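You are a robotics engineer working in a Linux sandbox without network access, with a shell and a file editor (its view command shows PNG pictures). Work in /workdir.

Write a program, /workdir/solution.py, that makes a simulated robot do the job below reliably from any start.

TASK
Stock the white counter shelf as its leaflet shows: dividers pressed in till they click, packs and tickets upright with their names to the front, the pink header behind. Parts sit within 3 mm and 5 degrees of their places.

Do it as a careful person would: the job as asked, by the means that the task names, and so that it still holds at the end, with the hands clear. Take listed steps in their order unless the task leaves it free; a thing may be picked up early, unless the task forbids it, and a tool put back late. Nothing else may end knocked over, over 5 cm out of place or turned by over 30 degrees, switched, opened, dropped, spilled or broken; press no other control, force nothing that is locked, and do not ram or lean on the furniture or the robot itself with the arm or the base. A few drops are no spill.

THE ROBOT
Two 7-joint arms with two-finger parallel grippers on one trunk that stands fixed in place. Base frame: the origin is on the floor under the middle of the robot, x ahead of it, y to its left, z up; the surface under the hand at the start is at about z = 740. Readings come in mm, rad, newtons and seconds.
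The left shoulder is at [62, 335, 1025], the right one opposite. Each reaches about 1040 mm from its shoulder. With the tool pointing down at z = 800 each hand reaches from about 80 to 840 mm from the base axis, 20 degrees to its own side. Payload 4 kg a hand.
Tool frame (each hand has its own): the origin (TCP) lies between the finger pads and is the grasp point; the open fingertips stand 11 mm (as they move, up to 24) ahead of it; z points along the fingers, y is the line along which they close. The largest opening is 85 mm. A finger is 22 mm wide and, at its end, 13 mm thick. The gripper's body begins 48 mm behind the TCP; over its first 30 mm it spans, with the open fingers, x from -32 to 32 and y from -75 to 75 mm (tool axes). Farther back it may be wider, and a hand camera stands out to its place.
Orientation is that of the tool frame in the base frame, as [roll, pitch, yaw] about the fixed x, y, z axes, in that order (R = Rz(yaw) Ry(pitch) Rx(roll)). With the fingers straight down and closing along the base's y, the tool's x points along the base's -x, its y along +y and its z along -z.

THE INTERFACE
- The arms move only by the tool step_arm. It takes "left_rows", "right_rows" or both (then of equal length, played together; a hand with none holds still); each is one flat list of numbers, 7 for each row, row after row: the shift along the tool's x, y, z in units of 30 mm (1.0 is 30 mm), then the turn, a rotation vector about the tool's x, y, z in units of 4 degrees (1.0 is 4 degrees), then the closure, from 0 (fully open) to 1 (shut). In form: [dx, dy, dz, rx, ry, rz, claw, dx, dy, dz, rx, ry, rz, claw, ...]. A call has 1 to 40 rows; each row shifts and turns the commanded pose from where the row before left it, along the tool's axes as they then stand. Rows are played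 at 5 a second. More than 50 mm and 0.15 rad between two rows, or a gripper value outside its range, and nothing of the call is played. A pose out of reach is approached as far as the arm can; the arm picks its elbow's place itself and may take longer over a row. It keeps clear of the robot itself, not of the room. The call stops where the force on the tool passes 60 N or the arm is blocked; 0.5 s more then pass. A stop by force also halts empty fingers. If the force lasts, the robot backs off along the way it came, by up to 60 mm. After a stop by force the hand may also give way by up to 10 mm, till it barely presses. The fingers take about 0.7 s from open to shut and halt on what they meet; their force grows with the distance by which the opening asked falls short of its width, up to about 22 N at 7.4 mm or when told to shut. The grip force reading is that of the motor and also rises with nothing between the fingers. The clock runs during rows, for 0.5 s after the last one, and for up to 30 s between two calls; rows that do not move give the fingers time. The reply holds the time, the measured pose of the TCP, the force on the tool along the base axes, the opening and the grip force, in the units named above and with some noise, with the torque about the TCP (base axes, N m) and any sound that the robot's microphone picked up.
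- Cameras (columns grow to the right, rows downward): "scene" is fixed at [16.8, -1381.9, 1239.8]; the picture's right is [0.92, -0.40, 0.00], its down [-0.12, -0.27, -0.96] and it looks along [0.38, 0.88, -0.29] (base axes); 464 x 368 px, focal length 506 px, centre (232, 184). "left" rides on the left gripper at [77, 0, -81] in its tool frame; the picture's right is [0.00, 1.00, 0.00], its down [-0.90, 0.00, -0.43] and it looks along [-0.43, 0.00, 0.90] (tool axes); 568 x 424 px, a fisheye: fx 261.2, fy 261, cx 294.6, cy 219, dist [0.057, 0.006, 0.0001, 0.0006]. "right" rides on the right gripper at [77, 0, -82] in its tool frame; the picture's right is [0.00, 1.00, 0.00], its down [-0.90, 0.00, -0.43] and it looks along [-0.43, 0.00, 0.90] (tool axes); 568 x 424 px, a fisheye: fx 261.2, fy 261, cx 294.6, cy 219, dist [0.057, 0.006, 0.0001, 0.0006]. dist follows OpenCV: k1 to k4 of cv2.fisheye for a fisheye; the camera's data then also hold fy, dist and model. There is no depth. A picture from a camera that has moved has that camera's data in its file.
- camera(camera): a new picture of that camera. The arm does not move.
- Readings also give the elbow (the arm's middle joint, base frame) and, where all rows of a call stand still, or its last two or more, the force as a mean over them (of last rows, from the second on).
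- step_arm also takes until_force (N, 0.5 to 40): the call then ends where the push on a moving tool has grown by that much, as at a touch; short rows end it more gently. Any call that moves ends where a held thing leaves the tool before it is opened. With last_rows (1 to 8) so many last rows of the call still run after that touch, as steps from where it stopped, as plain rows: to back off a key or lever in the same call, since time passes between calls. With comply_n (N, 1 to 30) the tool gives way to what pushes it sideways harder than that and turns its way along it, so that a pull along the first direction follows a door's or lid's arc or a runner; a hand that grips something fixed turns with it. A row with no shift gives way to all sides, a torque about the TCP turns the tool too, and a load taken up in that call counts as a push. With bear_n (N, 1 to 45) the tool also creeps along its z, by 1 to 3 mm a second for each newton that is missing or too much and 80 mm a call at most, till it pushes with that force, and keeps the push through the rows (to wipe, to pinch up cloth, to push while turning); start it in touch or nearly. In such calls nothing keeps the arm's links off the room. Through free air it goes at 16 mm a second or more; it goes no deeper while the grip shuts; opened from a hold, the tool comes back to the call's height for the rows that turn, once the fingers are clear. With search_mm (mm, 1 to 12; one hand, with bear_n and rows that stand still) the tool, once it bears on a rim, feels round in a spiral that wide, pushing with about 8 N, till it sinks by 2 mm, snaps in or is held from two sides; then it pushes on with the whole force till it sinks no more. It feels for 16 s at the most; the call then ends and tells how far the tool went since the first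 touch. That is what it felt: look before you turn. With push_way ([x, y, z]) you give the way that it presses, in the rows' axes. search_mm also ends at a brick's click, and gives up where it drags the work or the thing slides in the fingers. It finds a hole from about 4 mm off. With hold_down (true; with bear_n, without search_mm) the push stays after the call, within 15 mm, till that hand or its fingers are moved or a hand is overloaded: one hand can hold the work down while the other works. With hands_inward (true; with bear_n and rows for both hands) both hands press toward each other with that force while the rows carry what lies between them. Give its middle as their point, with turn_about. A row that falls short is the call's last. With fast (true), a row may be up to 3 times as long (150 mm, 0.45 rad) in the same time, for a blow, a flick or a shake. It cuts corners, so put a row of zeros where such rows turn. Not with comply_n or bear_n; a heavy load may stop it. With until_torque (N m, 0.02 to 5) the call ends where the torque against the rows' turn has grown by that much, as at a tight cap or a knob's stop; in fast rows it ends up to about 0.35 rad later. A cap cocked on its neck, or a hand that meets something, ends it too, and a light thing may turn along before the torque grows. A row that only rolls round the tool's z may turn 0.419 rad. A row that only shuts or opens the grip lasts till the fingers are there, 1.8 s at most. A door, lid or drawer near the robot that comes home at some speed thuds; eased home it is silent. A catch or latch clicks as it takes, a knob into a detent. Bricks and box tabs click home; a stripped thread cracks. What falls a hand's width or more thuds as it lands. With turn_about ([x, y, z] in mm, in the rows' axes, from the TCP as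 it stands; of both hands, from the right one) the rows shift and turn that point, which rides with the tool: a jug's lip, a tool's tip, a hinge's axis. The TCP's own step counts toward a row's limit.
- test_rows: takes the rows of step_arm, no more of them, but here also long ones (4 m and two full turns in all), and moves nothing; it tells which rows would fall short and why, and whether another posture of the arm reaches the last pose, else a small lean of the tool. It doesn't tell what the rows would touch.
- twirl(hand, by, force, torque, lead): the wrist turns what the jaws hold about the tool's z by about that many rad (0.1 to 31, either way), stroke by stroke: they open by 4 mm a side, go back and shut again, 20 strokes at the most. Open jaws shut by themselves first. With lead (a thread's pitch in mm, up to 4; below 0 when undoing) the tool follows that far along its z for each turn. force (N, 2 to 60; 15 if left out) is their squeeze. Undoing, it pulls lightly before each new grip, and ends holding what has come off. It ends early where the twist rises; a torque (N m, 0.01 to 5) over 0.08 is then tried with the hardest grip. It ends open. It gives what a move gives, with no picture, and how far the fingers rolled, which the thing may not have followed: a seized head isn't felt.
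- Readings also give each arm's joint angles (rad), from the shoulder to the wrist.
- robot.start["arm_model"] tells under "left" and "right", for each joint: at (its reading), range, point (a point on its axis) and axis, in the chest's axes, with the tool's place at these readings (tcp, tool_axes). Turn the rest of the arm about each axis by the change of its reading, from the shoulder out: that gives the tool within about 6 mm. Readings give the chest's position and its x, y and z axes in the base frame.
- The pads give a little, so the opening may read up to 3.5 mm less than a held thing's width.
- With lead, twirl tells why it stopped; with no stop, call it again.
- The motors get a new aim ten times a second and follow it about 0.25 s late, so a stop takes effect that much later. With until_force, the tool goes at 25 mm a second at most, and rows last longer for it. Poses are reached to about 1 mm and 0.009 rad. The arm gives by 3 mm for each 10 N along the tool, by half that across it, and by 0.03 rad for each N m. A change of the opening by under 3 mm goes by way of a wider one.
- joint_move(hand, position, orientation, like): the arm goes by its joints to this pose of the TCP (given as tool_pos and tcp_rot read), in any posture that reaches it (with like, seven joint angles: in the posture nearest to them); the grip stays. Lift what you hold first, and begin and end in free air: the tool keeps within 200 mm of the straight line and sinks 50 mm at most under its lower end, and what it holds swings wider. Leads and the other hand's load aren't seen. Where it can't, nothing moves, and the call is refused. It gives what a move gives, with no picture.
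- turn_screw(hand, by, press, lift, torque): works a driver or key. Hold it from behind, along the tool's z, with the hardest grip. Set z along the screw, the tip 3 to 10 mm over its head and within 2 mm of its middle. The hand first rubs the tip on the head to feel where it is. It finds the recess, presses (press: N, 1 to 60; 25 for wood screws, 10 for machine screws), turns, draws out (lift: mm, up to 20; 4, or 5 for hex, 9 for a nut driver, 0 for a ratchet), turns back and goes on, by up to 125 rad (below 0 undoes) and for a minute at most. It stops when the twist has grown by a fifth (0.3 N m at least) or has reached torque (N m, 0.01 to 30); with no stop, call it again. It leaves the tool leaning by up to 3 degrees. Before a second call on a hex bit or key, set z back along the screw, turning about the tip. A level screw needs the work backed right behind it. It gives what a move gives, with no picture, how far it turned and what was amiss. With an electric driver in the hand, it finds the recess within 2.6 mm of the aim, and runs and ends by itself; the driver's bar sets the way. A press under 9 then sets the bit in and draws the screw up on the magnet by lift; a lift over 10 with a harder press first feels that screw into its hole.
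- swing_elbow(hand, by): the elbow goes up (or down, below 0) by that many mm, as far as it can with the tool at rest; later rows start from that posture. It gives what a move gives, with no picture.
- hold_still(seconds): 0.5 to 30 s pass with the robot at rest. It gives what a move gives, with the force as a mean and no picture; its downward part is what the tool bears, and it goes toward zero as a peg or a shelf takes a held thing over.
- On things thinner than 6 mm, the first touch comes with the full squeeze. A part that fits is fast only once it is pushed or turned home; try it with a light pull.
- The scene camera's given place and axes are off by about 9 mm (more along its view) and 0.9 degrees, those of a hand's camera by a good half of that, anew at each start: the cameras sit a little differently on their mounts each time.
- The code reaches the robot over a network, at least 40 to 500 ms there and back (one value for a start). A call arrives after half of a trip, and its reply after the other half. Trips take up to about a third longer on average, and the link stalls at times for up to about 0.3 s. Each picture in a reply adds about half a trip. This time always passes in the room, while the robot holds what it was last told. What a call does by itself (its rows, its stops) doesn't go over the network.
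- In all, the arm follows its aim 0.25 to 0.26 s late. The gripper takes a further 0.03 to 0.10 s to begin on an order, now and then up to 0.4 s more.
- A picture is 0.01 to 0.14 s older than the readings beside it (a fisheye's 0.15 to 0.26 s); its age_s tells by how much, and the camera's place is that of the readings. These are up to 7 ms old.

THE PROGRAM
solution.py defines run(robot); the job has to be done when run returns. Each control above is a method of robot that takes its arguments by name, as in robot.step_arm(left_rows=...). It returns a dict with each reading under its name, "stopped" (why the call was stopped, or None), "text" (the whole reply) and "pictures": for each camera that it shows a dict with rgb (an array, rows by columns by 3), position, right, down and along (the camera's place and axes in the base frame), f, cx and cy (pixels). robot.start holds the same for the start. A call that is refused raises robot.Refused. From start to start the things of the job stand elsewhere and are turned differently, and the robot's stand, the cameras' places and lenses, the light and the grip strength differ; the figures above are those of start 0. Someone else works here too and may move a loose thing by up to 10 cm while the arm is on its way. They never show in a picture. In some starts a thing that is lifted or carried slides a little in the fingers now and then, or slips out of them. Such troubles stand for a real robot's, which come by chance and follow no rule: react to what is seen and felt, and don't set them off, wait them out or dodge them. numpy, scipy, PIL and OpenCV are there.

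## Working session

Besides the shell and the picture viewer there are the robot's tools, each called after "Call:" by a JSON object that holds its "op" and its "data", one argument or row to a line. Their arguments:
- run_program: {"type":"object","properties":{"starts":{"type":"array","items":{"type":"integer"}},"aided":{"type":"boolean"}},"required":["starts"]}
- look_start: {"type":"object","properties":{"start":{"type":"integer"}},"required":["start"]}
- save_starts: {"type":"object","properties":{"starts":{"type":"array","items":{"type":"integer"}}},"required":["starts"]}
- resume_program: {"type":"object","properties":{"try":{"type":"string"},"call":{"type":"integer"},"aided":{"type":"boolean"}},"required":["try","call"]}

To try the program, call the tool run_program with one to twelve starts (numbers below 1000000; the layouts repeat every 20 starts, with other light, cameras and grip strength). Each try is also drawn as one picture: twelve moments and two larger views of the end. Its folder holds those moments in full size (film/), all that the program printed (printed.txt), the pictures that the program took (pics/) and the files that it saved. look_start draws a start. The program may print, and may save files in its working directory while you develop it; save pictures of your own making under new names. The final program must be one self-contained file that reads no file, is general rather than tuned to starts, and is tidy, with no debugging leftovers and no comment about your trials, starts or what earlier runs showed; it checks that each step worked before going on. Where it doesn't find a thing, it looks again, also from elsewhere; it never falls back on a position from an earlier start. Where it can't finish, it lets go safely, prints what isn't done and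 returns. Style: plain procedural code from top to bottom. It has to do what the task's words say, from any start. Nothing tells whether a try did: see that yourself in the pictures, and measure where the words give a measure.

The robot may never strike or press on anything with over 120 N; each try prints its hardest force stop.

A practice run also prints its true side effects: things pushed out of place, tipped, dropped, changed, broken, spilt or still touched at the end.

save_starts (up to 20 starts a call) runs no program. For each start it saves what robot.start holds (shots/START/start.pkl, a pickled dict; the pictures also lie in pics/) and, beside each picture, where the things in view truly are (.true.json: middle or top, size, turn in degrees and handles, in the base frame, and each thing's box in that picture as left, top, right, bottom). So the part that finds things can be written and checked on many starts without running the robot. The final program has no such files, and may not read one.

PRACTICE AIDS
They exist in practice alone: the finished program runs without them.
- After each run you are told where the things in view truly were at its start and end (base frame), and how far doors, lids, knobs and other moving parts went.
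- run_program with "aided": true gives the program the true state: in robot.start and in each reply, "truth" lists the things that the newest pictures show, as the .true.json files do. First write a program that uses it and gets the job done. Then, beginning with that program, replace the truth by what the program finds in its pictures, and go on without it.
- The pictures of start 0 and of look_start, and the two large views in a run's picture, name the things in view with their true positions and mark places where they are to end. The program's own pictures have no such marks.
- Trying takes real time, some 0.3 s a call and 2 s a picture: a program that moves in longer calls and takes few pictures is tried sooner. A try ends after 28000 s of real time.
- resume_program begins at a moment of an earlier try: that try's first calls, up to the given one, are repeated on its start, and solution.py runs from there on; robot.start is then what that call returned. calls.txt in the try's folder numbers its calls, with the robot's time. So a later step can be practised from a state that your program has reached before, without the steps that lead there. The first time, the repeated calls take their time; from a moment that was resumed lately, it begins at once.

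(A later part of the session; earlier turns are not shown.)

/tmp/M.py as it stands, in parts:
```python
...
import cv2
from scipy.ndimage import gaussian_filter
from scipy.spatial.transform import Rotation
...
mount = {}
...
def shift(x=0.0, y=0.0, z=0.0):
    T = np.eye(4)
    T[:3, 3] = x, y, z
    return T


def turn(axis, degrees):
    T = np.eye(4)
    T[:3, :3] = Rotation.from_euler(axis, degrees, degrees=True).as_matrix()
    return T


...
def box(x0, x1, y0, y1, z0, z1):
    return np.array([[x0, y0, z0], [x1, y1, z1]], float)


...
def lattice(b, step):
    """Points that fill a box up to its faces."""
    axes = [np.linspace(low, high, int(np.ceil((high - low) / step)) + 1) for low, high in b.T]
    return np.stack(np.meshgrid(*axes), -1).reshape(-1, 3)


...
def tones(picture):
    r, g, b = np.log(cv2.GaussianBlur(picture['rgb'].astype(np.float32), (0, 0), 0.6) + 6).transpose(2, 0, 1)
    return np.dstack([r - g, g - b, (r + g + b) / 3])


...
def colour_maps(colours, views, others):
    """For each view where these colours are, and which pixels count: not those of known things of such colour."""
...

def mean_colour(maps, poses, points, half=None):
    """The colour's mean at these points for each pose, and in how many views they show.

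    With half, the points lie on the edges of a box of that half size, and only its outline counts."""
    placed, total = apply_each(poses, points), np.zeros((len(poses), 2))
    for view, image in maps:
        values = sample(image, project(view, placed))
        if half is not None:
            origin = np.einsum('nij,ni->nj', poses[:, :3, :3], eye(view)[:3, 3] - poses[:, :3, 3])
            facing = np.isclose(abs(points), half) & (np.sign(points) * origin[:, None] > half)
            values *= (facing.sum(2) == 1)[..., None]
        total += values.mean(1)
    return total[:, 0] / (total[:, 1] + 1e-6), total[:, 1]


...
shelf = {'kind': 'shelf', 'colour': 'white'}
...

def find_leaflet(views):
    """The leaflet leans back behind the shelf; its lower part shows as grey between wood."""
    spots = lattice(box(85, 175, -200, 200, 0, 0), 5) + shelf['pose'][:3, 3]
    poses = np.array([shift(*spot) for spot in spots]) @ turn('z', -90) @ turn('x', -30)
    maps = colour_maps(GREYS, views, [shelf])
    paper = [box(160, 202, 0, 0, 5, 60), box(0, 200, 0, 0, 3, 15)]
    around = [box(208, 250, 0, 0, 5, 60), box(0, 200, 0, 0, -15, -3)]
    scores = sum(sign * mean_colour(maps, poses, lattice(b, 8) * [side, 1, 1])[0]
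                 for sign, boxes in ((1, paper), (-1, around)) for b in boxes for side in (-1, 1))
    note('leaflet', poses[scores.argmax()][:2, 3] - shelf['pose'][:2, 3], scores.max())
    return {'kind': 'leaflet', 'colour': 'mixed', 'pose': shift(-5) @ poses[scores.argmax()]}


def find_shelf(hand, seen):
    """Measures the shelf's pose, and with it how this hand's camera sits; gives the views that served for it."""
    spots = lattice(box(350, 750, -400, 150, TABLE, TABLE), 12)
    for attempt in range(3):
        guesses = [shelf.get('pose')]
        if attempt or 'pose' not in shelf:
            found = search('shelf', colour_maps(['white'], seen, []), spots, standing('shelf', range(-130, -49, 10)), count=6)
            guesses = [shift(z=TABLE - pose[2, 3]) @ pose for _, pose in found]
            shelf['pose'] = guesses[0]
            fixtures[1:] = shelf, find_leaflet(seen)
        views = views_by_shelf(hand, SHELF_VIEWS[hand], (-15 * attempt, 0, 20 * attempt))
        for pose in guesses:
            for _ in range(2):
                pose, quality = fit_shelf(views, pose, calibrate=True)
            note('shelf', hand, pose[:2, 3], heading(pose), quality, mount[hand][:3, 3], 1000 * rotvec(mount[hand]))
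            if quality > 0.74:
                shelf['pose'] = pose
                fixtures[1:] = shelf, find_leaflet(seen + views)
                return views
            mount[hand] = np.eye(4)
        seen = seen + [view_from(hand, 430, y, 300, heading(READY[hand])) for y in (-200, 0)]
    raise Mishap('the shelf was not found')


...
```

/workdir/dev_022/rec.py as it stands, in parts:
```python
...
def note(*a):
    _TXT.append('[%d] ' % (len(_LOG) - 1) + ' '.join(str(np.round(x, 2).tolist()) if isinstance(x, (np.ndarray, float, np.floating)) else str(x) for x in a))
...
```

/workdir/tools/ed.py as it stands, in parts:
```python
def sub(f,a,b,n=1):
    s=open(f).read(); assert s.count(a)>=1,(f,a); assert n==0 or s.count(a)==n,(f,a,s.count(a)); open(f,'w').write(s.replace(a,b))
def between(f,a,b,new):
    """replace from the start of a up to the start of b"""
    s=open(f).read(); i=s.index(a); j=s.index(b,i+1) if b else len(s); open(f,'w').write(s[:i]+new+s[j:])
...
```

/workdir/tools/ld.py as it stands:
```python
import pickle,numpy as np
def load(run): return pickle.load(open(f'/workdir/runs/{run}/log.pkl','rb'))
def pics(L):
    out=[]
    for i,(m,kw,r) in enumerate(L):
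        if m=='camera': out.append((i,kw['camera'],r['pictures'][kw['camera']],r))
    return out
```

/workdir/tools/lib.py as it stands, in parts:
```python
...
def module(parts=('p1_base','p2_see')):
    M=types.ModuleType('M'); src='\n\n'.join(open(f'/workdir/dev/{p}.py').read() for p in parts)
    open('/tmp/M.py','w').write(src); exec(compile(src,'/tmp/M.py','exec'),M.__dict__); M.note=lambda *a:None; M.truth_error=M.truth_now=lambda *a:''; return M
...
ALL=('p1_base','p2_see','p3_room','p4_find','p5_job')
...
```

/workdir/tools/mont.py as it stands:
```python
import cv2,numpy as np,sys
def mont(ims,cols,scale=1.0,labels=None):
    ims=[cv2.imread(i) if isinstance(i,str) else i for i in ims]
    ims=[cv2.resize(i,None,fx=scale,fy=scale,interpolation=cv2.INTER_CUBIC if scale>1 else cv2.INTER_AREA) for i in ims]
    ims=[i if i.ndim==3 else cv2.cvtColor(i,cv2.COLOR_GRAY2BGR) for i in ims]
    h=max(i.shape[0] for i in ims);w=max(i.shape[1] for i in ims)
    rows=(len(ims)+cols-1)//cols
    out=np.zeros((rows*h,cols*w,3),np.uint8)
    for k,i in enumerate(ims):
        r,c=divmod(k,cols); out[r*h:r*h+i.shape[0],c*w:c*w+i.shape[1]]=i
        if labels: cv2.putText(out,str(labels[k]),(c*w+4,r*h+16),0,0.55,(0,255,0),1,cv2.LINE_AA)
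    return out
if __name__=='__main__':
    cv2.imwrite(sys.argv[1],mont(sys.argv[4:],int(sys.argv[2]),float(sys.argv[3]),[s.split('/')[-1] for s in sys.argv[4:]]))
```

```bash
cd /workdir; sed -n 341,680p dev/p5_job.py
```

```text
    except Mishap:
        set_opening('right', grip['opening'])
        move('right', clear, speed=15)
        raise
    set_opening('left', part['width'] + 12)
    part.update(hand='right', held=held, width=grip['width'])
    move('left', tool('left') @ shift(z=-80), speed=12)
    make_way_for('right')
    check_held(part)
    T = tool('right')
    move('right', pointing_down(*T[:3, 3], heading(T)), speed=25)
    check_held(part)
    if part['kind'] == 'pack':
        choose_free_goal(part)
    else:
        part['goal'] = min(seats(part), key=lambda seat: max(140, abs(wrist_turn('right', seat @ inv(held)))))


# Stocking the shelf.

# How far above its seat a part may come to rest on a rim, and where round the seat the mouth is felt for.
RIM = {'divider': 17.0, 'ticket': 11.0, 'header': 16.0}
FEELING = [(0, 0), (0, -1), (0, 1), (1.2, 0), (-1.2, 0), (0, 0), (0, 2), (0, -2), (2.4, 0), (-2.4, 0), (0, 3.2), (0, -3.2)]
PACK_SHORT = 6.0
# The tool's pose in a pack's frame when both fingertips push on its front.
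PUSHING = shift(0, -22, -18) @ turn('x', 18) @ turn('z', -90) @ DOWN @ shift(-11, 0, -fingertip(26))
ATTEMPTS, ROUNDS = 4, 3


def seats(part):
    """The poses in which a part is where it belongs."""
    seat = shelf['pose'] @ shift(*part['place'])
    return [seat, seat @ HALF_TURN] if part['kind'] in ('divider', 'header') else [seat]


def nearest_seat(part, pose=None):
    return min(seats(part), key=lambda seat: apart(seat, part['pose'] if pose is None else pose)[1])


def is_in_shelf(part):
    return bool(part['place']) and apart(part['pose'], nearest_seat(part))[0] < 15


def in_place(part):
    """Whether the part is at its seat; each time that it has been set right, it is given more of the tolerance."""
    distance, angle = apart(part['pose'], nearest_seat(part))
    limit = np.clip(1.4 + 0.4 * part['looks'], 1.8, 2.8)
    straight = angle < limit + (1.0 if part['kind'] == 'pack' else 1.7)
    return not part['hand'] and distance < limit and straight and (part['kind'] != 'divider' or has_clicked())


def has_clicked():
    """A divider snaps into its groove, and pops when it comes loose again."""
    sounds = ' '.join(heard)
    return sounds.rfind('snap') > sounds.rfind('pop')


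def give_way(hand):
    """The shift that takes the tool off what it rubs against at its side."""
    force = np.multiply(reading[hand + '_ft_force'], [1, 1, 0])
    return shift(*unit(force) * min(0.45 * norm(force), 2) * (norm(force) > 2.3))


def put_in_slot(part):
    """Lowers a divider, ticket or header into its groove or slot, feeling for the mouth."""
    kind, hand, seat = part['kind'], part['hand'], nearest_seat(part, part['goal'])
    back, right = shelf['pose'][:3, 1], shelf['pose'][:3, 0]
    middle, rim = shift(*0.5 * back * (kind == 'ticket')) @ seat @ inv(part['held']), RIM[kind]
    carry(part, shift(z=rim + 19) @ shift(*-8 * back * (kind == 'divider')) @ seat)
    settle(hand, shift(z=rim + 19) @ middle)
    middle = give_way(hand) @ middle
    settle(hand, shift(z=rim + 19) @ middle)
    if feel(hand, shift(z=rim + 3) @ middle, 4, 1.5) and not has_clicked():
        rim = max(rim, (tool(hand) - middle)[2, 3])
        move(hand, shift(z=4) @ tool(hand), speed=6)
    for du, dv in FEELING[:None if kind == 'header' else 6]:
        middle = give_way(hand) @ middle
        if not has_clicked():
            aim = shift(*du * right + dv * back) @ middle
            settle(hand, shift(z=rim + 3) @ aim, 0.6)
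            feel(hand, shift(z=-5) @ aim, 3.5, 0.8)
        gap = touched = (tool(hand) - middle)[2, 3]
        note('mouth', name(part), du, dv, gap, (inv(shelf['pose']) @ tool(hand) @ part['held'])[:3, 3] - part['place'], reading[hand + '_ft_force'], truth_error(part, seat))
        if kind == 'divider' and 2 < gap < 15 and not has_clicked():
            feel(hand, shift(z=-gap - 5) @ tool(hand), 8, 0.8)
        elif kind == 'ticket' and gap > 4:
            take(robot.step_arm(**{hand + '_rows': rows_through(hand, [tool(hand)] * 3)}, bear_n=4, search_mm=3))
        gap = (tool(hand) - middle)[2, 3]
        note('  then', gap, (inv(shelf['pose']) @ tool(hand) @ part['held'])[:3, 3] - part['place'], truth_error(part, seat))
        lowest, highest = -2.8 - 3 * (touched > 4), max(RIM[kind] - 2.5, rim - RIM[kind] + 3, touched - 7)
        if (gap < 7.5 or has_clicked()) if kind == 'divider' else lowest < gap < highest:
            let_go(part)
            return part.update(pose=seat)
        if gap < 0:
            middle = shift(*2.5 * back * (1 if kind == 'ticket' else -1)) @ middle
        rim = np.clip(touched, rim, RIM[kind] + 19)
        move(hand, shift(z=rim + 4 - gap) @ tool(hand), speed=6)
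        check_held(part)
    raise Mishap(f'the {name(part)} did not go in')


def awaits_press(part):
    distance, angle = apart(part['pose'], nearest_seat(part))
    return part['kind'] == 'divider' and not part['pressed'] and distance < 8 and angle < 5


def press_home(part):
    """Presses a divider down with the shut fingertips, a little harder each time, till it has clicked."""
    hand, seat, part['pressed'] = 'right', nearest_seat(part), True
    tops = [each @ shift(z=SIZE['divider'][2] / 2 + fingertip(0)) @ DOWN for each in seats(part)]
    top = min(tops, key=lambda T: abs(wrist_turn(hand, T)))
    make_way_for(hand)
    set_opening(hand, 0)
    travel(hand, shift(z=12) @ top)
    for force in (4, 7, 10, 14):
        if not has_clicked():
            play(hand, way_through(hand, [shift(z=-12) @ top], 0.8), until_force=force)
            note('pressed', force, (tool(hand) - top)[2, 3], has_clicked(), truth_error(part, seat))
            move(hand, shift(z=12) @ top, speed=6)
    if not has_clicked():
        raise Mishap('the divider has not clicked')
    part['pose'] = seat


def put_in_lane(part):
    """Brings a pack in over the lane's front and stands it short of its seat, to leave room for the rear finger."""
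    hand, seat, lift = part['hand'], seats(part)[0], shift(z=31)
    before, short = seat @ shift(y=-108 - part['place'][1]), seat @ shift(y=-PACK_SHORT)
    carry(part, lift @ before)
    settle(hand, lift @ before @ inv(part['held']), 1.2)
    if feel(hand, lift @ short @ inv(part['held']), 7, 5):
        move(hand, lift @ before @ inv(part['held']), speed=15)
        raise Mishap(f'the {name(part)} met something')
    set_down(part, short)


def stands_near(part):
    """Whether a pack can be set right without a new grip; a longer push also straightens it."""
    off = inv(nearest_seat(part)) @ part['pose']
    straight = tilt(off) < 5 and abs(heading(off)) < (4 if off[1, 3] < -3 else 2.8)
    return part['kind'] == 'pack' and (abs(off[:3, 3]) < [8, 13, 2]).all() and straight


def set_right(part):
    """A pack that stands short of its seat is pushed, low on its front; any other near it is drawn there by its top."""
    seat = seats(part)[0]
    du, dv = (inv(seat) @ part['pose'])[:2, 3]
    before = seat @ shift(y=dv - 7) @ PUSHING
    if abs(du) < 1.3 + abs(dv) / 6 and dv < 1 and room_for(26, [before], all_but(part)) > -1:
        push_home(part, before)
    else:
        way = seat[:3, :2] @ [-du, -1.2 * dv]
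        drag(part, way + 0.6 * unit(way))
    part['pose'] = seat


def push_home(part, before):
    hand, seat = 'right', seats(part)[0]
    make_way_for(hand)
    set_opening(hand, 26)
    travel(hand, shift(z=25) @ before)
    stuck = feel(hand, before, 5, 5)
    for short in (1.2, 0.3):
        if not stuck and (inv(seat) @ tool(hand) @ inv(PUSHING))[1, 3] < -0.9:
            stuck = feel(hand, seat @ shift(y=-short) @ PUSHING, 6, 1.5)
    note('pushed', name(part), stuck, (inv(seat) @ tool(hand) @ inv(PUSHING))[:3, 3], truth_error(part, seat))
    move(hand, shift(z=max(0, (tool(hand) - before)[2, 3])) @ before, shift(z=70) @ before, speed=15)
    if stuck:
        raise Mishap(f'the fingers met something at the {name(part)}')


def follow_shelf(views):
    """The shelf stands loose; if it has been nudged, what is in it has gone along."""
    pose, quality = fit_shelf(views, shelf['pose'], parts)
    note('shelf check', (inv(shelf['pose']) @ pose)[:2, 3], heading(inv(shelf['pose']) @ pose), quality)
    if quality > 0.6:
        for part in parts:
            if is_in_shelf(part):
                part['pose'] = pose @ inv(shelf['pose']) @ part['pose']
        shelf['pose'] = pose


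def measure_at_seat(part, views):
    """A pack may be shifted on its lane's floor, a card may lean in its slot or stand behind it. Gives the pose and how sure it is."""
    seat = nearest_seat(part)
    foot = seat @ shift(z=-SIZE[part['kind']][2] / 2)
    if part['kind'] == 'pack':
        guesses = [seat @ shift(du, dv) for du, dv in ((0, 0), (0, -4), (0, 4), (0, -8), (4, 0), (-4, 0))]
        pose, quality = best_fit(part, views, guesses, [3, 3, 0, 0, 0, 0.05], about=foot)
    else:
        guesses = [foot @ turn('x', lean) @ inv(foot) @ seat for lean in (0, -2, 2, -4, 4, -6, 6)] + [seat @ shift(y=6)]
        pose, quality = best_fit(part, views, guesses, [1, 0.7, 0, 0.05, 0, 0.01], within=2, about=foot)
        quality = print_match(part, pose, views, unseen=quality * (part['kind'] == 'header'))
    note('measure', name(part), (inv(seat) @ pose)[:3, 3], np.degrees(rotvec(inv(seat) @ pose)), quality, 'TRUE', truth_error(part, seat))
    return pose, quality


def inspect(part):
    """Measures how the shelf stands and how the part sits in it; for a divider its click tells more."""
    x, y, z = nearest_seat(part)[:3, 3]
    make_way_for('right')
    views = [view_from('right', x - 35, y + dy, z - TABLE + 85, -25) for dy in (-75, 45)]
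    follow_shelf(views)
    part['looks'] += 1
    if part['kind'] != 'divider':
        part['pose'], quality = measure_at_seat(part, views)
        if quality < 0.42:
            raise Mishap(f'the {name(part)} is not seen in its place')
    part['done'] = in_place(part)


def advance(part):
    """Takes the next step that brings the part toward its seat."""
    if not part['hand']:
        step = inspect if in_place(part) else set_right if stands_near(part) else press_home if awaits_press(part) else take_hold
    elif part['goal'] is None:
        step = hand_over
    elif apart(part['goal'], seats(part)[0])[0] > 20:
        step = put_aside
    else:
        step = put_in_lane if part['kind'] == 'pack' else put_in_slot
    step(part)


def raise_hands():
    for hand in HANDS:
        if tool(hand)[2, 3] < TABLE + 140:
            play(hand, way_through(hand, [shift(z=TABLE + 140 - tool(hand)[2, 3]) @ tool(hand)], 15))


def recover(part):
    """After a mishap: a part that is still held is set down to be taken anew, any other is looked for."""
    hand = part['hand']
    if hand:
        set_opening(hand, 0)
        part['pose'] = tool(hand) @ part['held']
        if not holds(hand, part['width']):
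            note('DROPPED', name(part), part['pose'][:3, 3], opening(hand), truth_now(part))
            part['hand'] = None
    for each in HANDS:
        if each != part['hand'] and not asked_opening[each]:
            set_opening(each, opening(each) + 8)
    raise_hands()
    if not part['hand']:
        find_again(part)
    else:
        check_held(part)
        choose_free_goal(part)


def release(part):
    """Lowers a part that cannot be put in onto whatever is below it, and lets go."""
    hand, part['hand'] = part['hand'], None
    with suppress(Mishap, robot.Refused):
        feel(hand, shift(z=TABLE - tool(hand)[2, 3]) @ tool(hand), 4, 4)
    with suppress(Mishap, robot.Refused):
        set_opening(hand, opening(hand) + 9)
        raise_hands()


def put_in(part):
    """Tries to bring one part to its seat, whatever happens on the way."""
    heard.clear()
    part.update(done=False, looks=0, pressed=False)
    for _ in range(ATTEMPTS):
        try:
            if part['mishaps']:
                recover(part)
            for _ in range(20):
                advance(part)
                if part['done']:
                    return part.update(mishaps=0)
        except (Mishap, robot.Refused) as mishap:
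            print(f'Trying again: {mishap}.')
            note('MISHAP', mishap)
        part['mishaps'] += 1
    if part['hand']:
        release(part)


def stock(kind):
    """Puts in all parts of a kind: the rear places first, and of these the one whose part stands nearest.

    A part that gives trouble waits till the others are out of its way."""
    for _ in range(ROUNDS):
        waiting = [part for part in parts if part['kind'] == kind and not part['done']]
        while waiting:
            taken = [part['place'] for part in parts if is_in_shelf(part)]
            free = [part['place'] if is_in_shelf(part) else next(place for place in places_of(part) if place not in taken)
                    for part in waiting]
            distances = norm(apply(inv(shelf['pose']), [part['pose'][:3, 3] for part in waiting]) - [60, -160, 0], axis=1)
            k = min(range(len(waiting)), key=lambda k: (-free[k][1], distances[k]))
            waiting[k]['place'] = free[k]
            put_in(waiting.pop(k))


def disturbed_parts():
    """Looks over the stocked shelf for parts that later work has moved."""
    views, disturbed = views_by_shelf('right', [(-90, y, 160, -20) for y in (-150, -50, 50, 150)]), []
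    follow_shelf(views)
    for part in parts:
        if part['done'] and part['kind'] != 'divider':
            pose, quality = measure_at_seat(part, views)
            distance, angle = apart(pose, nearest_seat(part))
            if quality < 0.35 or distance > 2.4 or angle > 3.6:
                disturbed.append(part)
    return disturbed


def check_all():
    for _ in range(ROUNDS):
        disturbed = disturbed_parts()
        for part in disturbed:
            put_in(part)
        if not disturbed:
            return


def run(the_robot):
    global robot
    robot = the_robot
    reading.update(robot.start)
    try:
        survey()
        for kind in ('divider', 'pack', 'ticket', 'header'):
            stock(kind)
        check_all()
        travel('right', PARKED['right'])
    except (Mishap, robot.Refused) as mishap:
        print(f'Stopped: {mishap}.')
    undone = [name(part) for part in parts if not part['done']]
    print('Not done: ' + (', '.join(undone) or 'the whole job') if undone or not parts else 'The shelf is stocked.')
```

```bash
cd /workdir; cat tools/t52.py; echo ------; cat tools/t53.py; echo -----; cat tools/t50.py; echo ----; cat tools/lib.py; cat tools/ed.py; ls /tmp/leaf | head -50; ls runs | tail -30
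```

```text
from lib import *
import glob
M=module(ALL);box=M.box
T={'in_side':box(160,202,0,0,5,60),'in_foot':box(0,200,0,0,3,15),'out_side':box(208,250,0,0,5,60),'out_foot':box(0,200,0,0,-15,-3),
   'in_all':box(4,202,0,0,4,124),'in_side_hi':box(180,204,0,0,5,125),'out_side_hi':box(214,238,0,0,5,125)}
for f in sorted(glob.glob('/tmp/leaf/0*[0-9].pkl'))[int(sys.argv[1])::2]:
    S,mt,wt,V=pickle.load(open(f,'rb'));M.shelf['pose']=S;M.mount.update(mt)
    spots=M.lattice(box(80,180,-200,200,0,0),5)+S[:3,3]
    poses=np.array([M.shift(*s) for s in spots])@M.turn('z',-90)@M.turn('x',-30);out={'xy':spots[:,:2]-S[:2,3]}
    maps=[]
    for v in V:
        c=M.clear_pixels(v).copy();M.cover(c,v,S,[M.grown(b,1.5) for b in M.BOXES['shelf']]);maps.append((v,np.dstack([M.share(v,['wood'])*c,c])))
    for k,b in T.items():
        for side in(-1,1): out[k,side]=M.mean_colour(maps,poses,M.lattice(b,12 if k=='in_all' else 8)*[side,1,1])
    em=[]
    for v,m in maps:
        g=cv2.GaussianBlur(np.log(v['picture']['rgb'].astype(np.float32)+6),(0,0),1.2)
        e=np.sqrt((cv2.Sobel(g,-1,1,0)**2+cv2.Sobel(g,-1,0,1)**2).mean(2))/8
        c=cv2.erode(m[...,1],np.ones((7,7)));em.append((v,np.dstack([np.minimum(e/0.03,1)*c,c])))
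    for side in(-1,1):
        for x in (200,205,210,215,220): out['edge%d'%x,side]=M.mean_colour(em,poses,M.lattice(box(x,x,0,0,5,280),8)*[side,1,1])
    pickle.dump(out,open(f.replace('.pkl','_t.pkl'),'wb'))
------
import glob,pickle,re,numpy as np
D={f.split('/')[-1][:-6]:pickle.load(open(f,'rb')) for f in sorted(glob.glob('/tmp/leaf/*_t.pkl'))}
def t(d,k): return d[k,1][0]+d[k,-1][0]
def ti(d,k): return sum(d[k,s][0]*np.minimum(1,d[k,s][1]/1.0) for s in(1,-1))
def tn(d,k): return sum((1-d[k,s][0])*np.minimum(1,d[k,s][1]/0.3) for s in(1,-1))
S={'old':lambda d:tn(d,'in_side')+tn(d,'in_foot')-tn(d,'out_side')-tn(d,'out_foot'),
   'wood':lambda d:t(d,'out_side_hi')+t(d,'out_foot')-t(d,'in_side_hi')-t(d,'in_foot')-3*t(d,'in_all'),
   'edge':lambda d:ti(d,'edge210'),
   'edge-':lambda d:ti(d,'edge210')-ti(d,'edge220'),
   'both':lambda d:2*ti(d,'edge210')+t(d,'out_side_hi')+.5*t(d,'out_foot')-t(d,'in_side_hi')-.5*t(d,'in_foot')-3*t(d,'in_all'),
   }
print(list(S))
for run in sorted(D,key=lambda r:int(r.split('start')[1])%20):
    d=D[run];o=[]
    for k,f in S.items():
        s=f(d);i=s.argmax();far=abs(d['xy'][:,1]-d['xy'][i,1])>35;o.append('%4d %4d (%.2f)'%(*d['xy'][i],s[i]-s[far].max()))
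    print('%2d %-12s'%(int(run.split('start')[1])%20,run),' | '.join(o))
-----
"""leaflet estimate drawn into the survey views"""
from lib import *
M=module(ALL);rows=[]
for run in sys.argv[1:]:
    L=at(M,run,62);V=views(M,L,0,25)[:10]
    leaf=M.find_leaflet(V)['pose']@M.turn('x',30)@M.shift(y=5)@M.turn('x',-30);ims=[]
    for v in [V[k] for k in (0,1,2,6)]:
        im=draw(M,v,M.apply(leaf,M.frame_of(M.box(-210,210,0,0,0,297),5)[:,:]*1.0)[np.any(np.isclose(abs(M.frame_of(M.box(-210,210,0,0,0,297),5)[:,[0,2]]-[0,148.5]),[210,148.5]),1)],scale=.7,r=.8)
        ims.append(im)
    rows.append(np.hstack(ims))
cv2.imwrite('/workdir/view/a.png',np.vstack(rows))
----
import sys,types,pickle,os
sys.path.insert(0,'/workdir/tools')
from ld import *
from mont import mont
import cv2
def module(parts=('p1_base','p2_see')):
    M=types.ModuleType('M'); src='\n\n'.join(open(f'/workdir/dev/{p}.py').read() for p in parts)
    open('/tmp/M.py','w').write(src); exec(compile(src,'/tmp/M.py','exec'),M.__dict__); M.note=lambda *a:None; M.truth_error=M.truth_now=lambda *a:''; return M
class Fake:
    def __init__(s,r): s.r=r
    def camera(s,camera): return s.r
def views_of(M,L):
    V=[]
    M.wood_tone.clear()
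    for h in M.HANDS: M.mount[h]=np.eye(4)
    for i,(m,kw,r) in enumerate(L):
        if 'right_tool_pos' in r: M.reading.clear(); M.reading.update(r)
        if m=='camera' and kw['camera']!='scene':
            M.robot=Fake(r); v=M.look(kw['camera']); v['i']=i; v['truth']=r.get('truth'); V.append(v)
    return V
def all_truth(L):
    d={}
    for m,kw,r in L:
        for t in r.get('truth',[]): d[(t['name'],tuple(t['centre']))]=t
    return list(d.values())
def draw(M,v,pts,scale=1.5,col=(0,0,255),im=None,r=.9):
    if im is None: im=cv2.resize(v['picture']['rgb'][...,::-1],None,fx=scale,fy=scale,interpolation=cv2.INTER_CUBIC)
    for p in (M.project(v,pts) if pts.shape[1]==3 else pts):
        if abs(p).max()<3000: cv2.circle(im,tuple(np.round(((p+.5)*scale-.5)*16).astype(int).tolist()),int(r*16),col,-1,cv2.LINE_AA,4)
    return im
SURVEY=['008_start%d'%s for s in(14,15,22,33,39,45,48,52)]
np.set_printoptions(suppress=True,linewidth=200,precision=3)
ALL=('p1_base','p2_see','p3_room','p4_find','p5_job')
def tpart(M,t):
    n=t['name'];k=[k for k in('pack','divider','ticket','header') if k in n]
    if not k: return None
    k=k[0];c=n.split()[0] if k!='divider' else 'black'
    z=t['centre'][2]-(.25 if k=='pack' else 0)
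    return dict(kind=k,colour=c,pose=M.shift(t['centre'][0],t['centre'][1],z)@M.turn('z',t['yaw']),place=None,hand=None)
def scene(M,run,upto=64):
    """survey views, calibrated; the shelf pose; true parts"""
    L=load(run)
    if run.startswith('008'): upto=len(L)
    V=views_of(M,L[:upto]); f=f'/workdir/runs/{run}/cal.pkl'
    if not os.path.exists(f):
        t=[t for t in L[0][2]['truth'] if 'shelf' in t['name']][0]
        S=M.shift(*t['centre'][:2],740)@M.turn('z',t['yaw'])@M.shift(y=2)
        for h,n in(('left',3),('right',5)):
            vs=[v for v in V[2:] if v['hand']==h][:n]
            for _ in range(2): S,q=M.fit_shelf(vs,S,calibrate=True)
        pickle.dump((S,dict(M.mount)),open(f,'wb'))
    S,mt=pickle.load(open(f,'rb'));M.mount.update(mt)
    for v in V: v.pop('clear',None)
    P=[p for p in (tpart(M,t) for t in all_truth(L[:upto])) if p]
    return V,S,P
RUNS=SURVEY+['014_start%d'%s for s in(7,6,3,1)]
def state(M,run):
    """views, calibrated mounts from the notes, shelf"""
    import re,ast
    L=load(run);V=views_of(M,L)
    for line in open(f'/workdir/runs/{run}/notes.txt'):
        m=re.match(r'\[\d+\] shelf (left|right) (\[.*?\]) (\S+) (\S+) (\[.*?\]) (\[.*?\])',line)
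        if m and float(m[4])>.74:
            T=M.twist(np.r_[ast.literal_eval(m[5]),np.array(ast.literal_eval(m[6]))/1000]);M.mount[m[1]]=T
            S=M.shift(*ast.literal_eval(m[2]),740)@M.turn('z',float(m[3]))
    M.mount['left']=np.eye(4)
    for v in V: v.pop('clear',None)
    for _ in range(2): M.leftq=M.fit_shelf(V[2:5],S,calibrate=True,doubt=0.5)[1]
    for v in V: v.pop('clear',None)
    M.shelf['pose']=S;M.fixtures[1:]=M.shelf,M.find_leaflet(V[:10])
    return L,V,S
def crop(M,v,pose,kind,scale=3,half=(75,55),outline=True,extra=None):
    c=M.project(v,pose[None,:3,3])[0]
    pts,_=M.outline(kind,M.apply(M.inv(pose),M.eye(v)[:3,3]),4)
    im=draw(M,v,M.apply(pose,pts) if outline else np.zeros((0,3)),scale=scale,r=.8)
    if extra is not None: im=cv2.resize((255*extra).astype(np.uint8),im.shape[1::-1])[...,None].repeat(3,2)
    im=cv2.copyMakeBorder(im,600,600,600,600,0);x,y=(c*scale+600).astype(int);a,b=int(half[0]*scale),int(half[1]*scale)
    return im[y-b:y+b,x-a:x+a]
def world(M,run):
    """the surveyed world of a run, without pictures"""
    f=f'/workdir/runs/{run}/world.pkl'
    if not os.path.exists(f):
        L,V,S=state(M,run);P=pickle.load(open(f'/workdir/runs/{run}/parts.pkl','rb'))
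        pickle.dump((S,M.fixtures[2],P,{k:v for k,v in L[59][2].items() if k!='pictures'} | {k:v for k,v in L[58][2].items() if k!='pictures'}),open(f,'wb'))
    S,leaf,P,r=pickle.load(open(f,'rb'))
    M.shelf['pose']=S;M.fixtures[1:]=M.shelf,leaf;M.parts[:]=P;M.reading.update(r)
    for p in P: p.update(blocked=[],mishaps=0);M.fixtures.extend(M.rack_for(p,p['pose']))
    mm=np.array([t['pose'][:3,3] for t in P+[M.shelf]]);M.work_area[:]=M.box(mm[:,0].min()+20,S[0,3]+70,mm[:,1].min(),mm[:,1].max(),740,740)
    return S,P
_C={}
def at(M,run,i,pictures=True):
    """sets M to the state after call i of a run (as it was just before call i+1); gives the log"""
    if _C.get('run')!=run:
        _C.clear();_C.update(run=run,S=pickle.load(open(f'/workdir/runs/{run}/states.pkl','rb')),L=load(run))
    S,L=_C['S'][min(i,len(_C['S'])-1)],_C['L']
    M.parts[:]=[{k:(list(v) if isinstance(v,list) else v) for k,v in p.items()} for p in S['parts']];M.shelf['pose']=S['shelf'];M.fixtures[1:]=[M.shelf]+[dict(f) for f in S['fixtures']]
    M.mount.update(S['mount']);M.wood_tone.update(S['wood_tone']);M.work_area[:]=S['work_area'];M.asked_opening.update(S['asked_opening']);M.heard[:]=S['heard']
    for m,k,r in L[max(0,i-6):i+1]:
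        if 'right_tool_pos' in r: M.reading.update(r)
    return L
def views(M,L,a,b):
    V=[]
    for i in range(max(0,a-4),b+1):
        m,kw,r=L[i]
        if 'right_tool_pos' in r: M.reading.update(r)
        if m=='camera' and i>=a: M.robot=Fake(r);v=M.look(kw['camera']);v['i']=i;v['truth']=r.get('truth');V.append(v)
    return V
def part_of(M,name,near=None):
    c=[p for p in M.parts if M.name(p)==name]
    return c[0] if near is None else min(c,key=lambda p:np.linalg.norm(p['pose'][:2,3]-near))
def sub(f,a,b,n=1):
    s=open(f).read(); assert s.count(a)>=1,(f,a); assert n==0 or s.count(a)==n,(f,a,s.count(a)); open(f,'w').write(s.replace(a,b))
def between(f,a,b,new):
    """replace from the start of a up to the start of b"""
    s=open(f).read(); i=s.index(a); j=s.index(b,i+1) if b else len(s); open(f,'w').write(s[:i]+new+s[j:])
p1,p2,p3,p4,p5=['/workdir/dev/'+n+'.py' for n in('p1_base','p2_see','p3_room','p4_find','p5_job')]
021_start0.pkl
021_start0_t.pkl
021_start1.pkl
021_start11.pkl
021_start11_t.pkl
021_start1_t.pkl
021_start3.pkl
021_start3_t.pkl
022_start13.pkl
022_start13_t.pkl
022_start14.pkl
022_start14_t.pkl
022_start15.pkl
022_start15_t.pkl
022_start17.pkl
022_start17_t.pkl
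022_start18.pkl
022_start18_t.pkl
022_start2.pkl
022_start2_t.pkl
022_start5.pkl
022_start5_t.pkl
022_start8.pkl
022_start8_t.pkl
023_start10.pkl
023_start10_t.pkl
023_start12.pkl
023_start12_t.pkl
023_start15.pkl
023_start15_t.pkl
023_start19.pkl
023_start19_t.pkl
023_start3.pkl
023_start3_t.pkl
023_start6.pkl
023_start6_t.pkl
024_start60.pkl
024_start60_t.pkl
024_start61.pkl
024_start61_t.pkl
024_start62.pkl
024_start62_t.pkl
024_start63.pkl
024_start63_t.pkl
024_start64.pkl
024_start64_t.pkl
024_start65.pkl
024_start65_t.pkl
024_start66.pkl
024_start66_t.pkl
022_start15
022_start17
022_start18
022_start2
022_start5
022_start8
023_start10
023_start12
023_start15
023_start19
023_start3
023_start6
024_start60
024_start61
024_start62
024_start63
024_start64
024_start65
024_start66
024_start67
024_start68
024_start69
025_start70
025_start71
025_start73
025_start74
025_start76
025_start77
025_start78
025_start79
```

```bash
cd /workdir/tools; cat > /tmp/e.py <<'EOF'
import sys; sys.path.insert(0,'/workdir/tools')
from ed import *
between(p4,'def find_leaflet(views):','def find_shelf(',
'''def find_leaflet(views):
    """The leaflet leans back behind the shelf. Its lower part hides the wood, and its sides show as edges."""
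    spots = lattice(box(80, 180, -200, 200, 0, 0), 5) + shelf['pose'][:3, 3]
    poses = np.array([shift(*spot) for spot in spots]) @ turn('z', -90) @ turn('x', -30)
    wood = colour_maps(['wood'], views, [{**shelf, 'colour': 'wood'}])
    edges, scores = edge_maps(wood), 0
    bands = [(1, box(214, 238, 0, 0, 5, 125)), (0.5, box(0, 200, 0, 0, -15, -3)),
             (-1, box(180, 204, 0, 0, 5, 125)), (-0.5, box(0, 200, 0, 0, 3, 15)), (-3, box(4, 202, 0, 0, 4, 124))]
    for side in ([1, 1, 1], [-1, 1, 1]):
        edge, shown = mean_colour(edges, poses, lattice(box(210, 210, 0, 0, 5, 280), 8) * side)
        scores += 2 * edge * np.minimum(1, shown)
        scores += sum(weight * mean_colour(wood, poses, lattice(band, 12) * side)[0] for weight, band in bands)
    note('leaflet', poses[scores.argmax()][:2, 3] - shelf['pose'][:2, 3], scores.max())
    return {'kind': 'leaflet', 'colour': 'mixed', 'pose': shift(-5) @ poses[scores.argmax()]}


''')
sub(p2,'''def mean_colour(maps, poses, points, half=None):''','''def edge_maps(maps):
    """The same kind of maps, of how sharply the pictures change."""
    edges = []
    for view, image in maps:
        counts = cv2.erode(image[..., 1], np.ones((7, 7)))
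        slope = gaussian_gradient_magnitude(view['tones'][..., 2], 1.1)
        edges.append((view, np.dstack([np.minimum(slope / 0.03, 1) * counts, counts])))
    return edges


def mean_colour(maps, poses, points, half=None):''')
sub(p1,'import gaussian_filter','import gaussian_filter, gaussian_gradient_magnitude')
EOF
python /tmp/e.py
cat > t54.py <<'EOF'
from lib import *
import glob,time
M=module(ALL)
def t(d,k): return d[k,1][0]+d[k,-1][0]
def ti(d,k): return sum(d[k,s][0]*np.minimum(1,d[k,s][1]/1.0) for s in(1,-1))
both=lambda d:2*ti(d,'edge210')+t(d,'out_side_hi')+.5*t(d,'out_foot')-t(d,'in_side_hi')-.5*t(d,'in_foot')-3*t(d,'in_all')
for f in sorted(glob.glob('/tmp/leaf/0*[0-9].pkl'))[int(sys.argv[1])::2]:
    S,mt,wt,V=pickle.load(open(f,'rb'));M.shelf['pose']=S;M.mount.update(mt);d=pickle.load(open(f.replace('.pkl','_t.pkl'),'rb'))
    for v in V:
        if 'tones' not in v: v['tones']=M.tones(v['picture'])
    ref=d['xy'][both(d).argmax()];o=[]
    for vs in (V,V[:5],V[:2]):
        t0=time.time();o.append(M.find_leaflet(vs)['pose'][:2,3]-S[:2,3]+[5,0]-ref)
        if vs is V: dt=time.time()-t0
    print(f[10:-4],ref,len(V),*o,round(dt,1),flush=True)
EOF
export OMP_NUM_THREADS=1; (python t54.py 0 > /tmp/a0 2>&1 & python t54.py 1 > /tmp/a1 2>&1; wait); cat /tmp/a0 /tmp/a1 | sort
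```

```text
021_start0 [105.  10.] 10 [-5.  0.] [0. 0.] [0. 0.] 2.1
021_start1 [125.  25.] 10 [0. 0.] [0. 0.] [ 0. -5.] 2.0
021_start11 [120. -30.] 10 [0. 0.] [-5.  0.] [-10.   0.] 1.3
021_start3 [ 95. -10.] 10 [0. 0.] [0. 0.] [0. 0.] 1.4
022_start13 [100.  20.] 10 [0. 0.] [0. 0.] [0. 0.] 1.3
022_start14 [100.  35.] 10 [0. 0.] [5. 0.] [ 0. -5.] 1.4
022_start15 [125.   5.] 10 [0. 0.] [0. 0.] [0. 0.] 1.5
022_start17 [100.  20.] 10 [0. 0.] [0. 0.] [-5. -5.] 1.3
022_start18 [105.   5.] 10 [-5.  0.] [-10.   0.] [-5.  0.] 1.4
022_start2 [130. -10.] 10 [0. 0.] [5. 0.] [0. 0.] 1.4
022_start5 [115.  15.] 10 [0. 0.] [0. 0.] [-5.  0.] 1.3
022_start8 [120.  -5.] 10 [0. 0.] [0. 0.] [-10.  -5.] 1.6
023_start10 [115. -25.] 10 [10.  0.] [10.  0.] [ 0. -5.] 1.3
023_start12 [120.  30.] 10 [ 5. 10.] [-5. 10.] [-25.   0.] 1.6
023_start15 [125.   5.] 10 [0. 0.] [0. 0.] [5. 0.] 1.3
023_start19 [ 135. -115.] 10 [0. 0.] [  0. -80.] [ -5. -85.] 1.3
023_start3 [ 95. -10.] 10 [-5.  0.] [0. 0.] [0. 0.] 1.4
023_start6 [110.  45.] 10 [0. 0.] [0. 0.] [-5.  0.] 1.4
024_start60 [100.  10.] 10 [0. 0.] [10. -5.] [10. -5.] 1.3
024_start61 [125.  20.] 10 [0. 0.] [0. 0.] [0. 0.] 1.5
024_start62 [130. -10.] 10 [0. 0.] [0. 0.] [0. 0.] 1.4
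024_start63 [ 95. -10.] 10 [0. 0.] [0. 0.] [0. 0.] 1.6
024_start64 [ 160. -110.] 10 [0. 0.] [0. 0.] [0. 0.] 1.5
024_start65 [120.  15.] 10 [0. 0.] [0. 0.] [-10.   0.] 1.4
024_start66 [110.  45.] 10 [0. 0.] [0. 0.] [-10.   0.] 1.6
024_start67 [135.  85.] 10 [0. 0.] [0. 0.] [0. 0.] 1.5
024_start68 [115. -10.] 10 [0. 0.] [0. 0.] [-5.  0.] 1.5
024_start69 [120. -70.] 10 [0. 0.] [0. 0.] [0. 0.] 1.6
025_start70 [115. -25.] 10 [0. 0.] [5. 0.] [5. 0.] 1.3
025_start71 [115. -30.] 10 [0. 0.] [0. 0.] [-5.  0.] 1.3
025_start73 [105.  15.] 10 [0. 0.] [-5.  0.] [-5.  0.] 1.5
025_start74 [100.  35.] 10 [0. 0.] [-5. -5.] [-5. -5.] 1.3
025_start76 [120.  25.] 10 [0. 0.] [0. 0.] [5. 5.] 1.6
025_start77 [100.  20.] 10 [0. 0.] [0. 0.] [0. 0.] 1.6
025_start78 [105.   5.] 10 [0. 0.] [-5.  0.] [-10.   0.] 1.5
025_start79 [ 135. -115.] 10 [0. 0.] [0. 0.] [-5.  5.] 1.5
```

```bash
cd /workdir/tools; cat ev.py; cat ../runs/025_start79/printed.txt | head -20; grep -n "MISHAP\|DROPPED" ../runs/025_start79/notes.txt
```

```text
"""the notes round mishaps, without routine lines"""
import sys,re
run=sys.argv[1]; L=open(f'/workdir/runs/{run}/notes.txt').read().split('\n')
a=int(sys.argv[2]) if len(sys.argv)>2 else 0; b=int(sys.argv[3]) if len(sys.argv)>3 else 10**6
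skip=sys.argv[4].split(',') if len(sys.argv)>4 else ['fits','shelf check','route','match','  then','neighbours []','   >>']
for l in L:
    m=re.match(r'\[(\d+)\] (.*)',l)
    if not m: print(l[:200]); continue
    if a<=int(m[1])<=b and not m[2].startswith(tuple(skip)): print(l[:190])
Trying again: the part slipped out of the fingers.
Trying again: practice drop.
Trying again: the hands cannot pass the white pack.
Trying again: the hands cannot pass the white pack.
Trying again: the part slipped out of the fingers.
Trying again: the pink header is not seen in its place.
Trying again: practice drop.
Trying again: the part slipped out of the fingers.
Trying again: the yellow pack is not seen in its place.
The shelf is stocked.
83:[215] MISHAP the part slipped out of the fingers
84:[216] DROPPED blue pack [391.33, -480.4, 816.45] 0.0 NOW [415.0, -578.0, 776.0] yaw -60.0 tilt 0
142:[399] MISHAP practice drop
143:[400] DROPPED white pack [355.37, 37.17, 815.75] 0.1 NOW [444.0, 59.0, 762.0] yaw 42.0 tilt 90
157:[427] MISHAP the hands cannot pass the white pack
168:[461] MISHAP the hands cannot pass the white pack
239:[648] MISHAP the part slipped out of the fingers
240:[649] DROPPED pink header [365.62, -345.5, 815.7] 0.1 NOW [347.0, -442.0, 742.0] yaw -87.0 tilt 90
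346:[818] MISHAP the pink header is not seen in its place
356:[836] MISHAP practice drop
357:[837] DROPPED pink header [554.85, -195.95, 900.65] 0.0 NOW [520.0, -198.0, 833.0] yaw -87.0 tilt 90
367:[855] MISHAP the part slipped out of the fingers
368:[856] DROPPED pink header [429.51, -35.95, 848.59] 0.0 NOW [482.0, -133.0, 834.0] yaw -87.0 tilt 90
433:[974] MISHAP the yellow pack is not seen in its place
```

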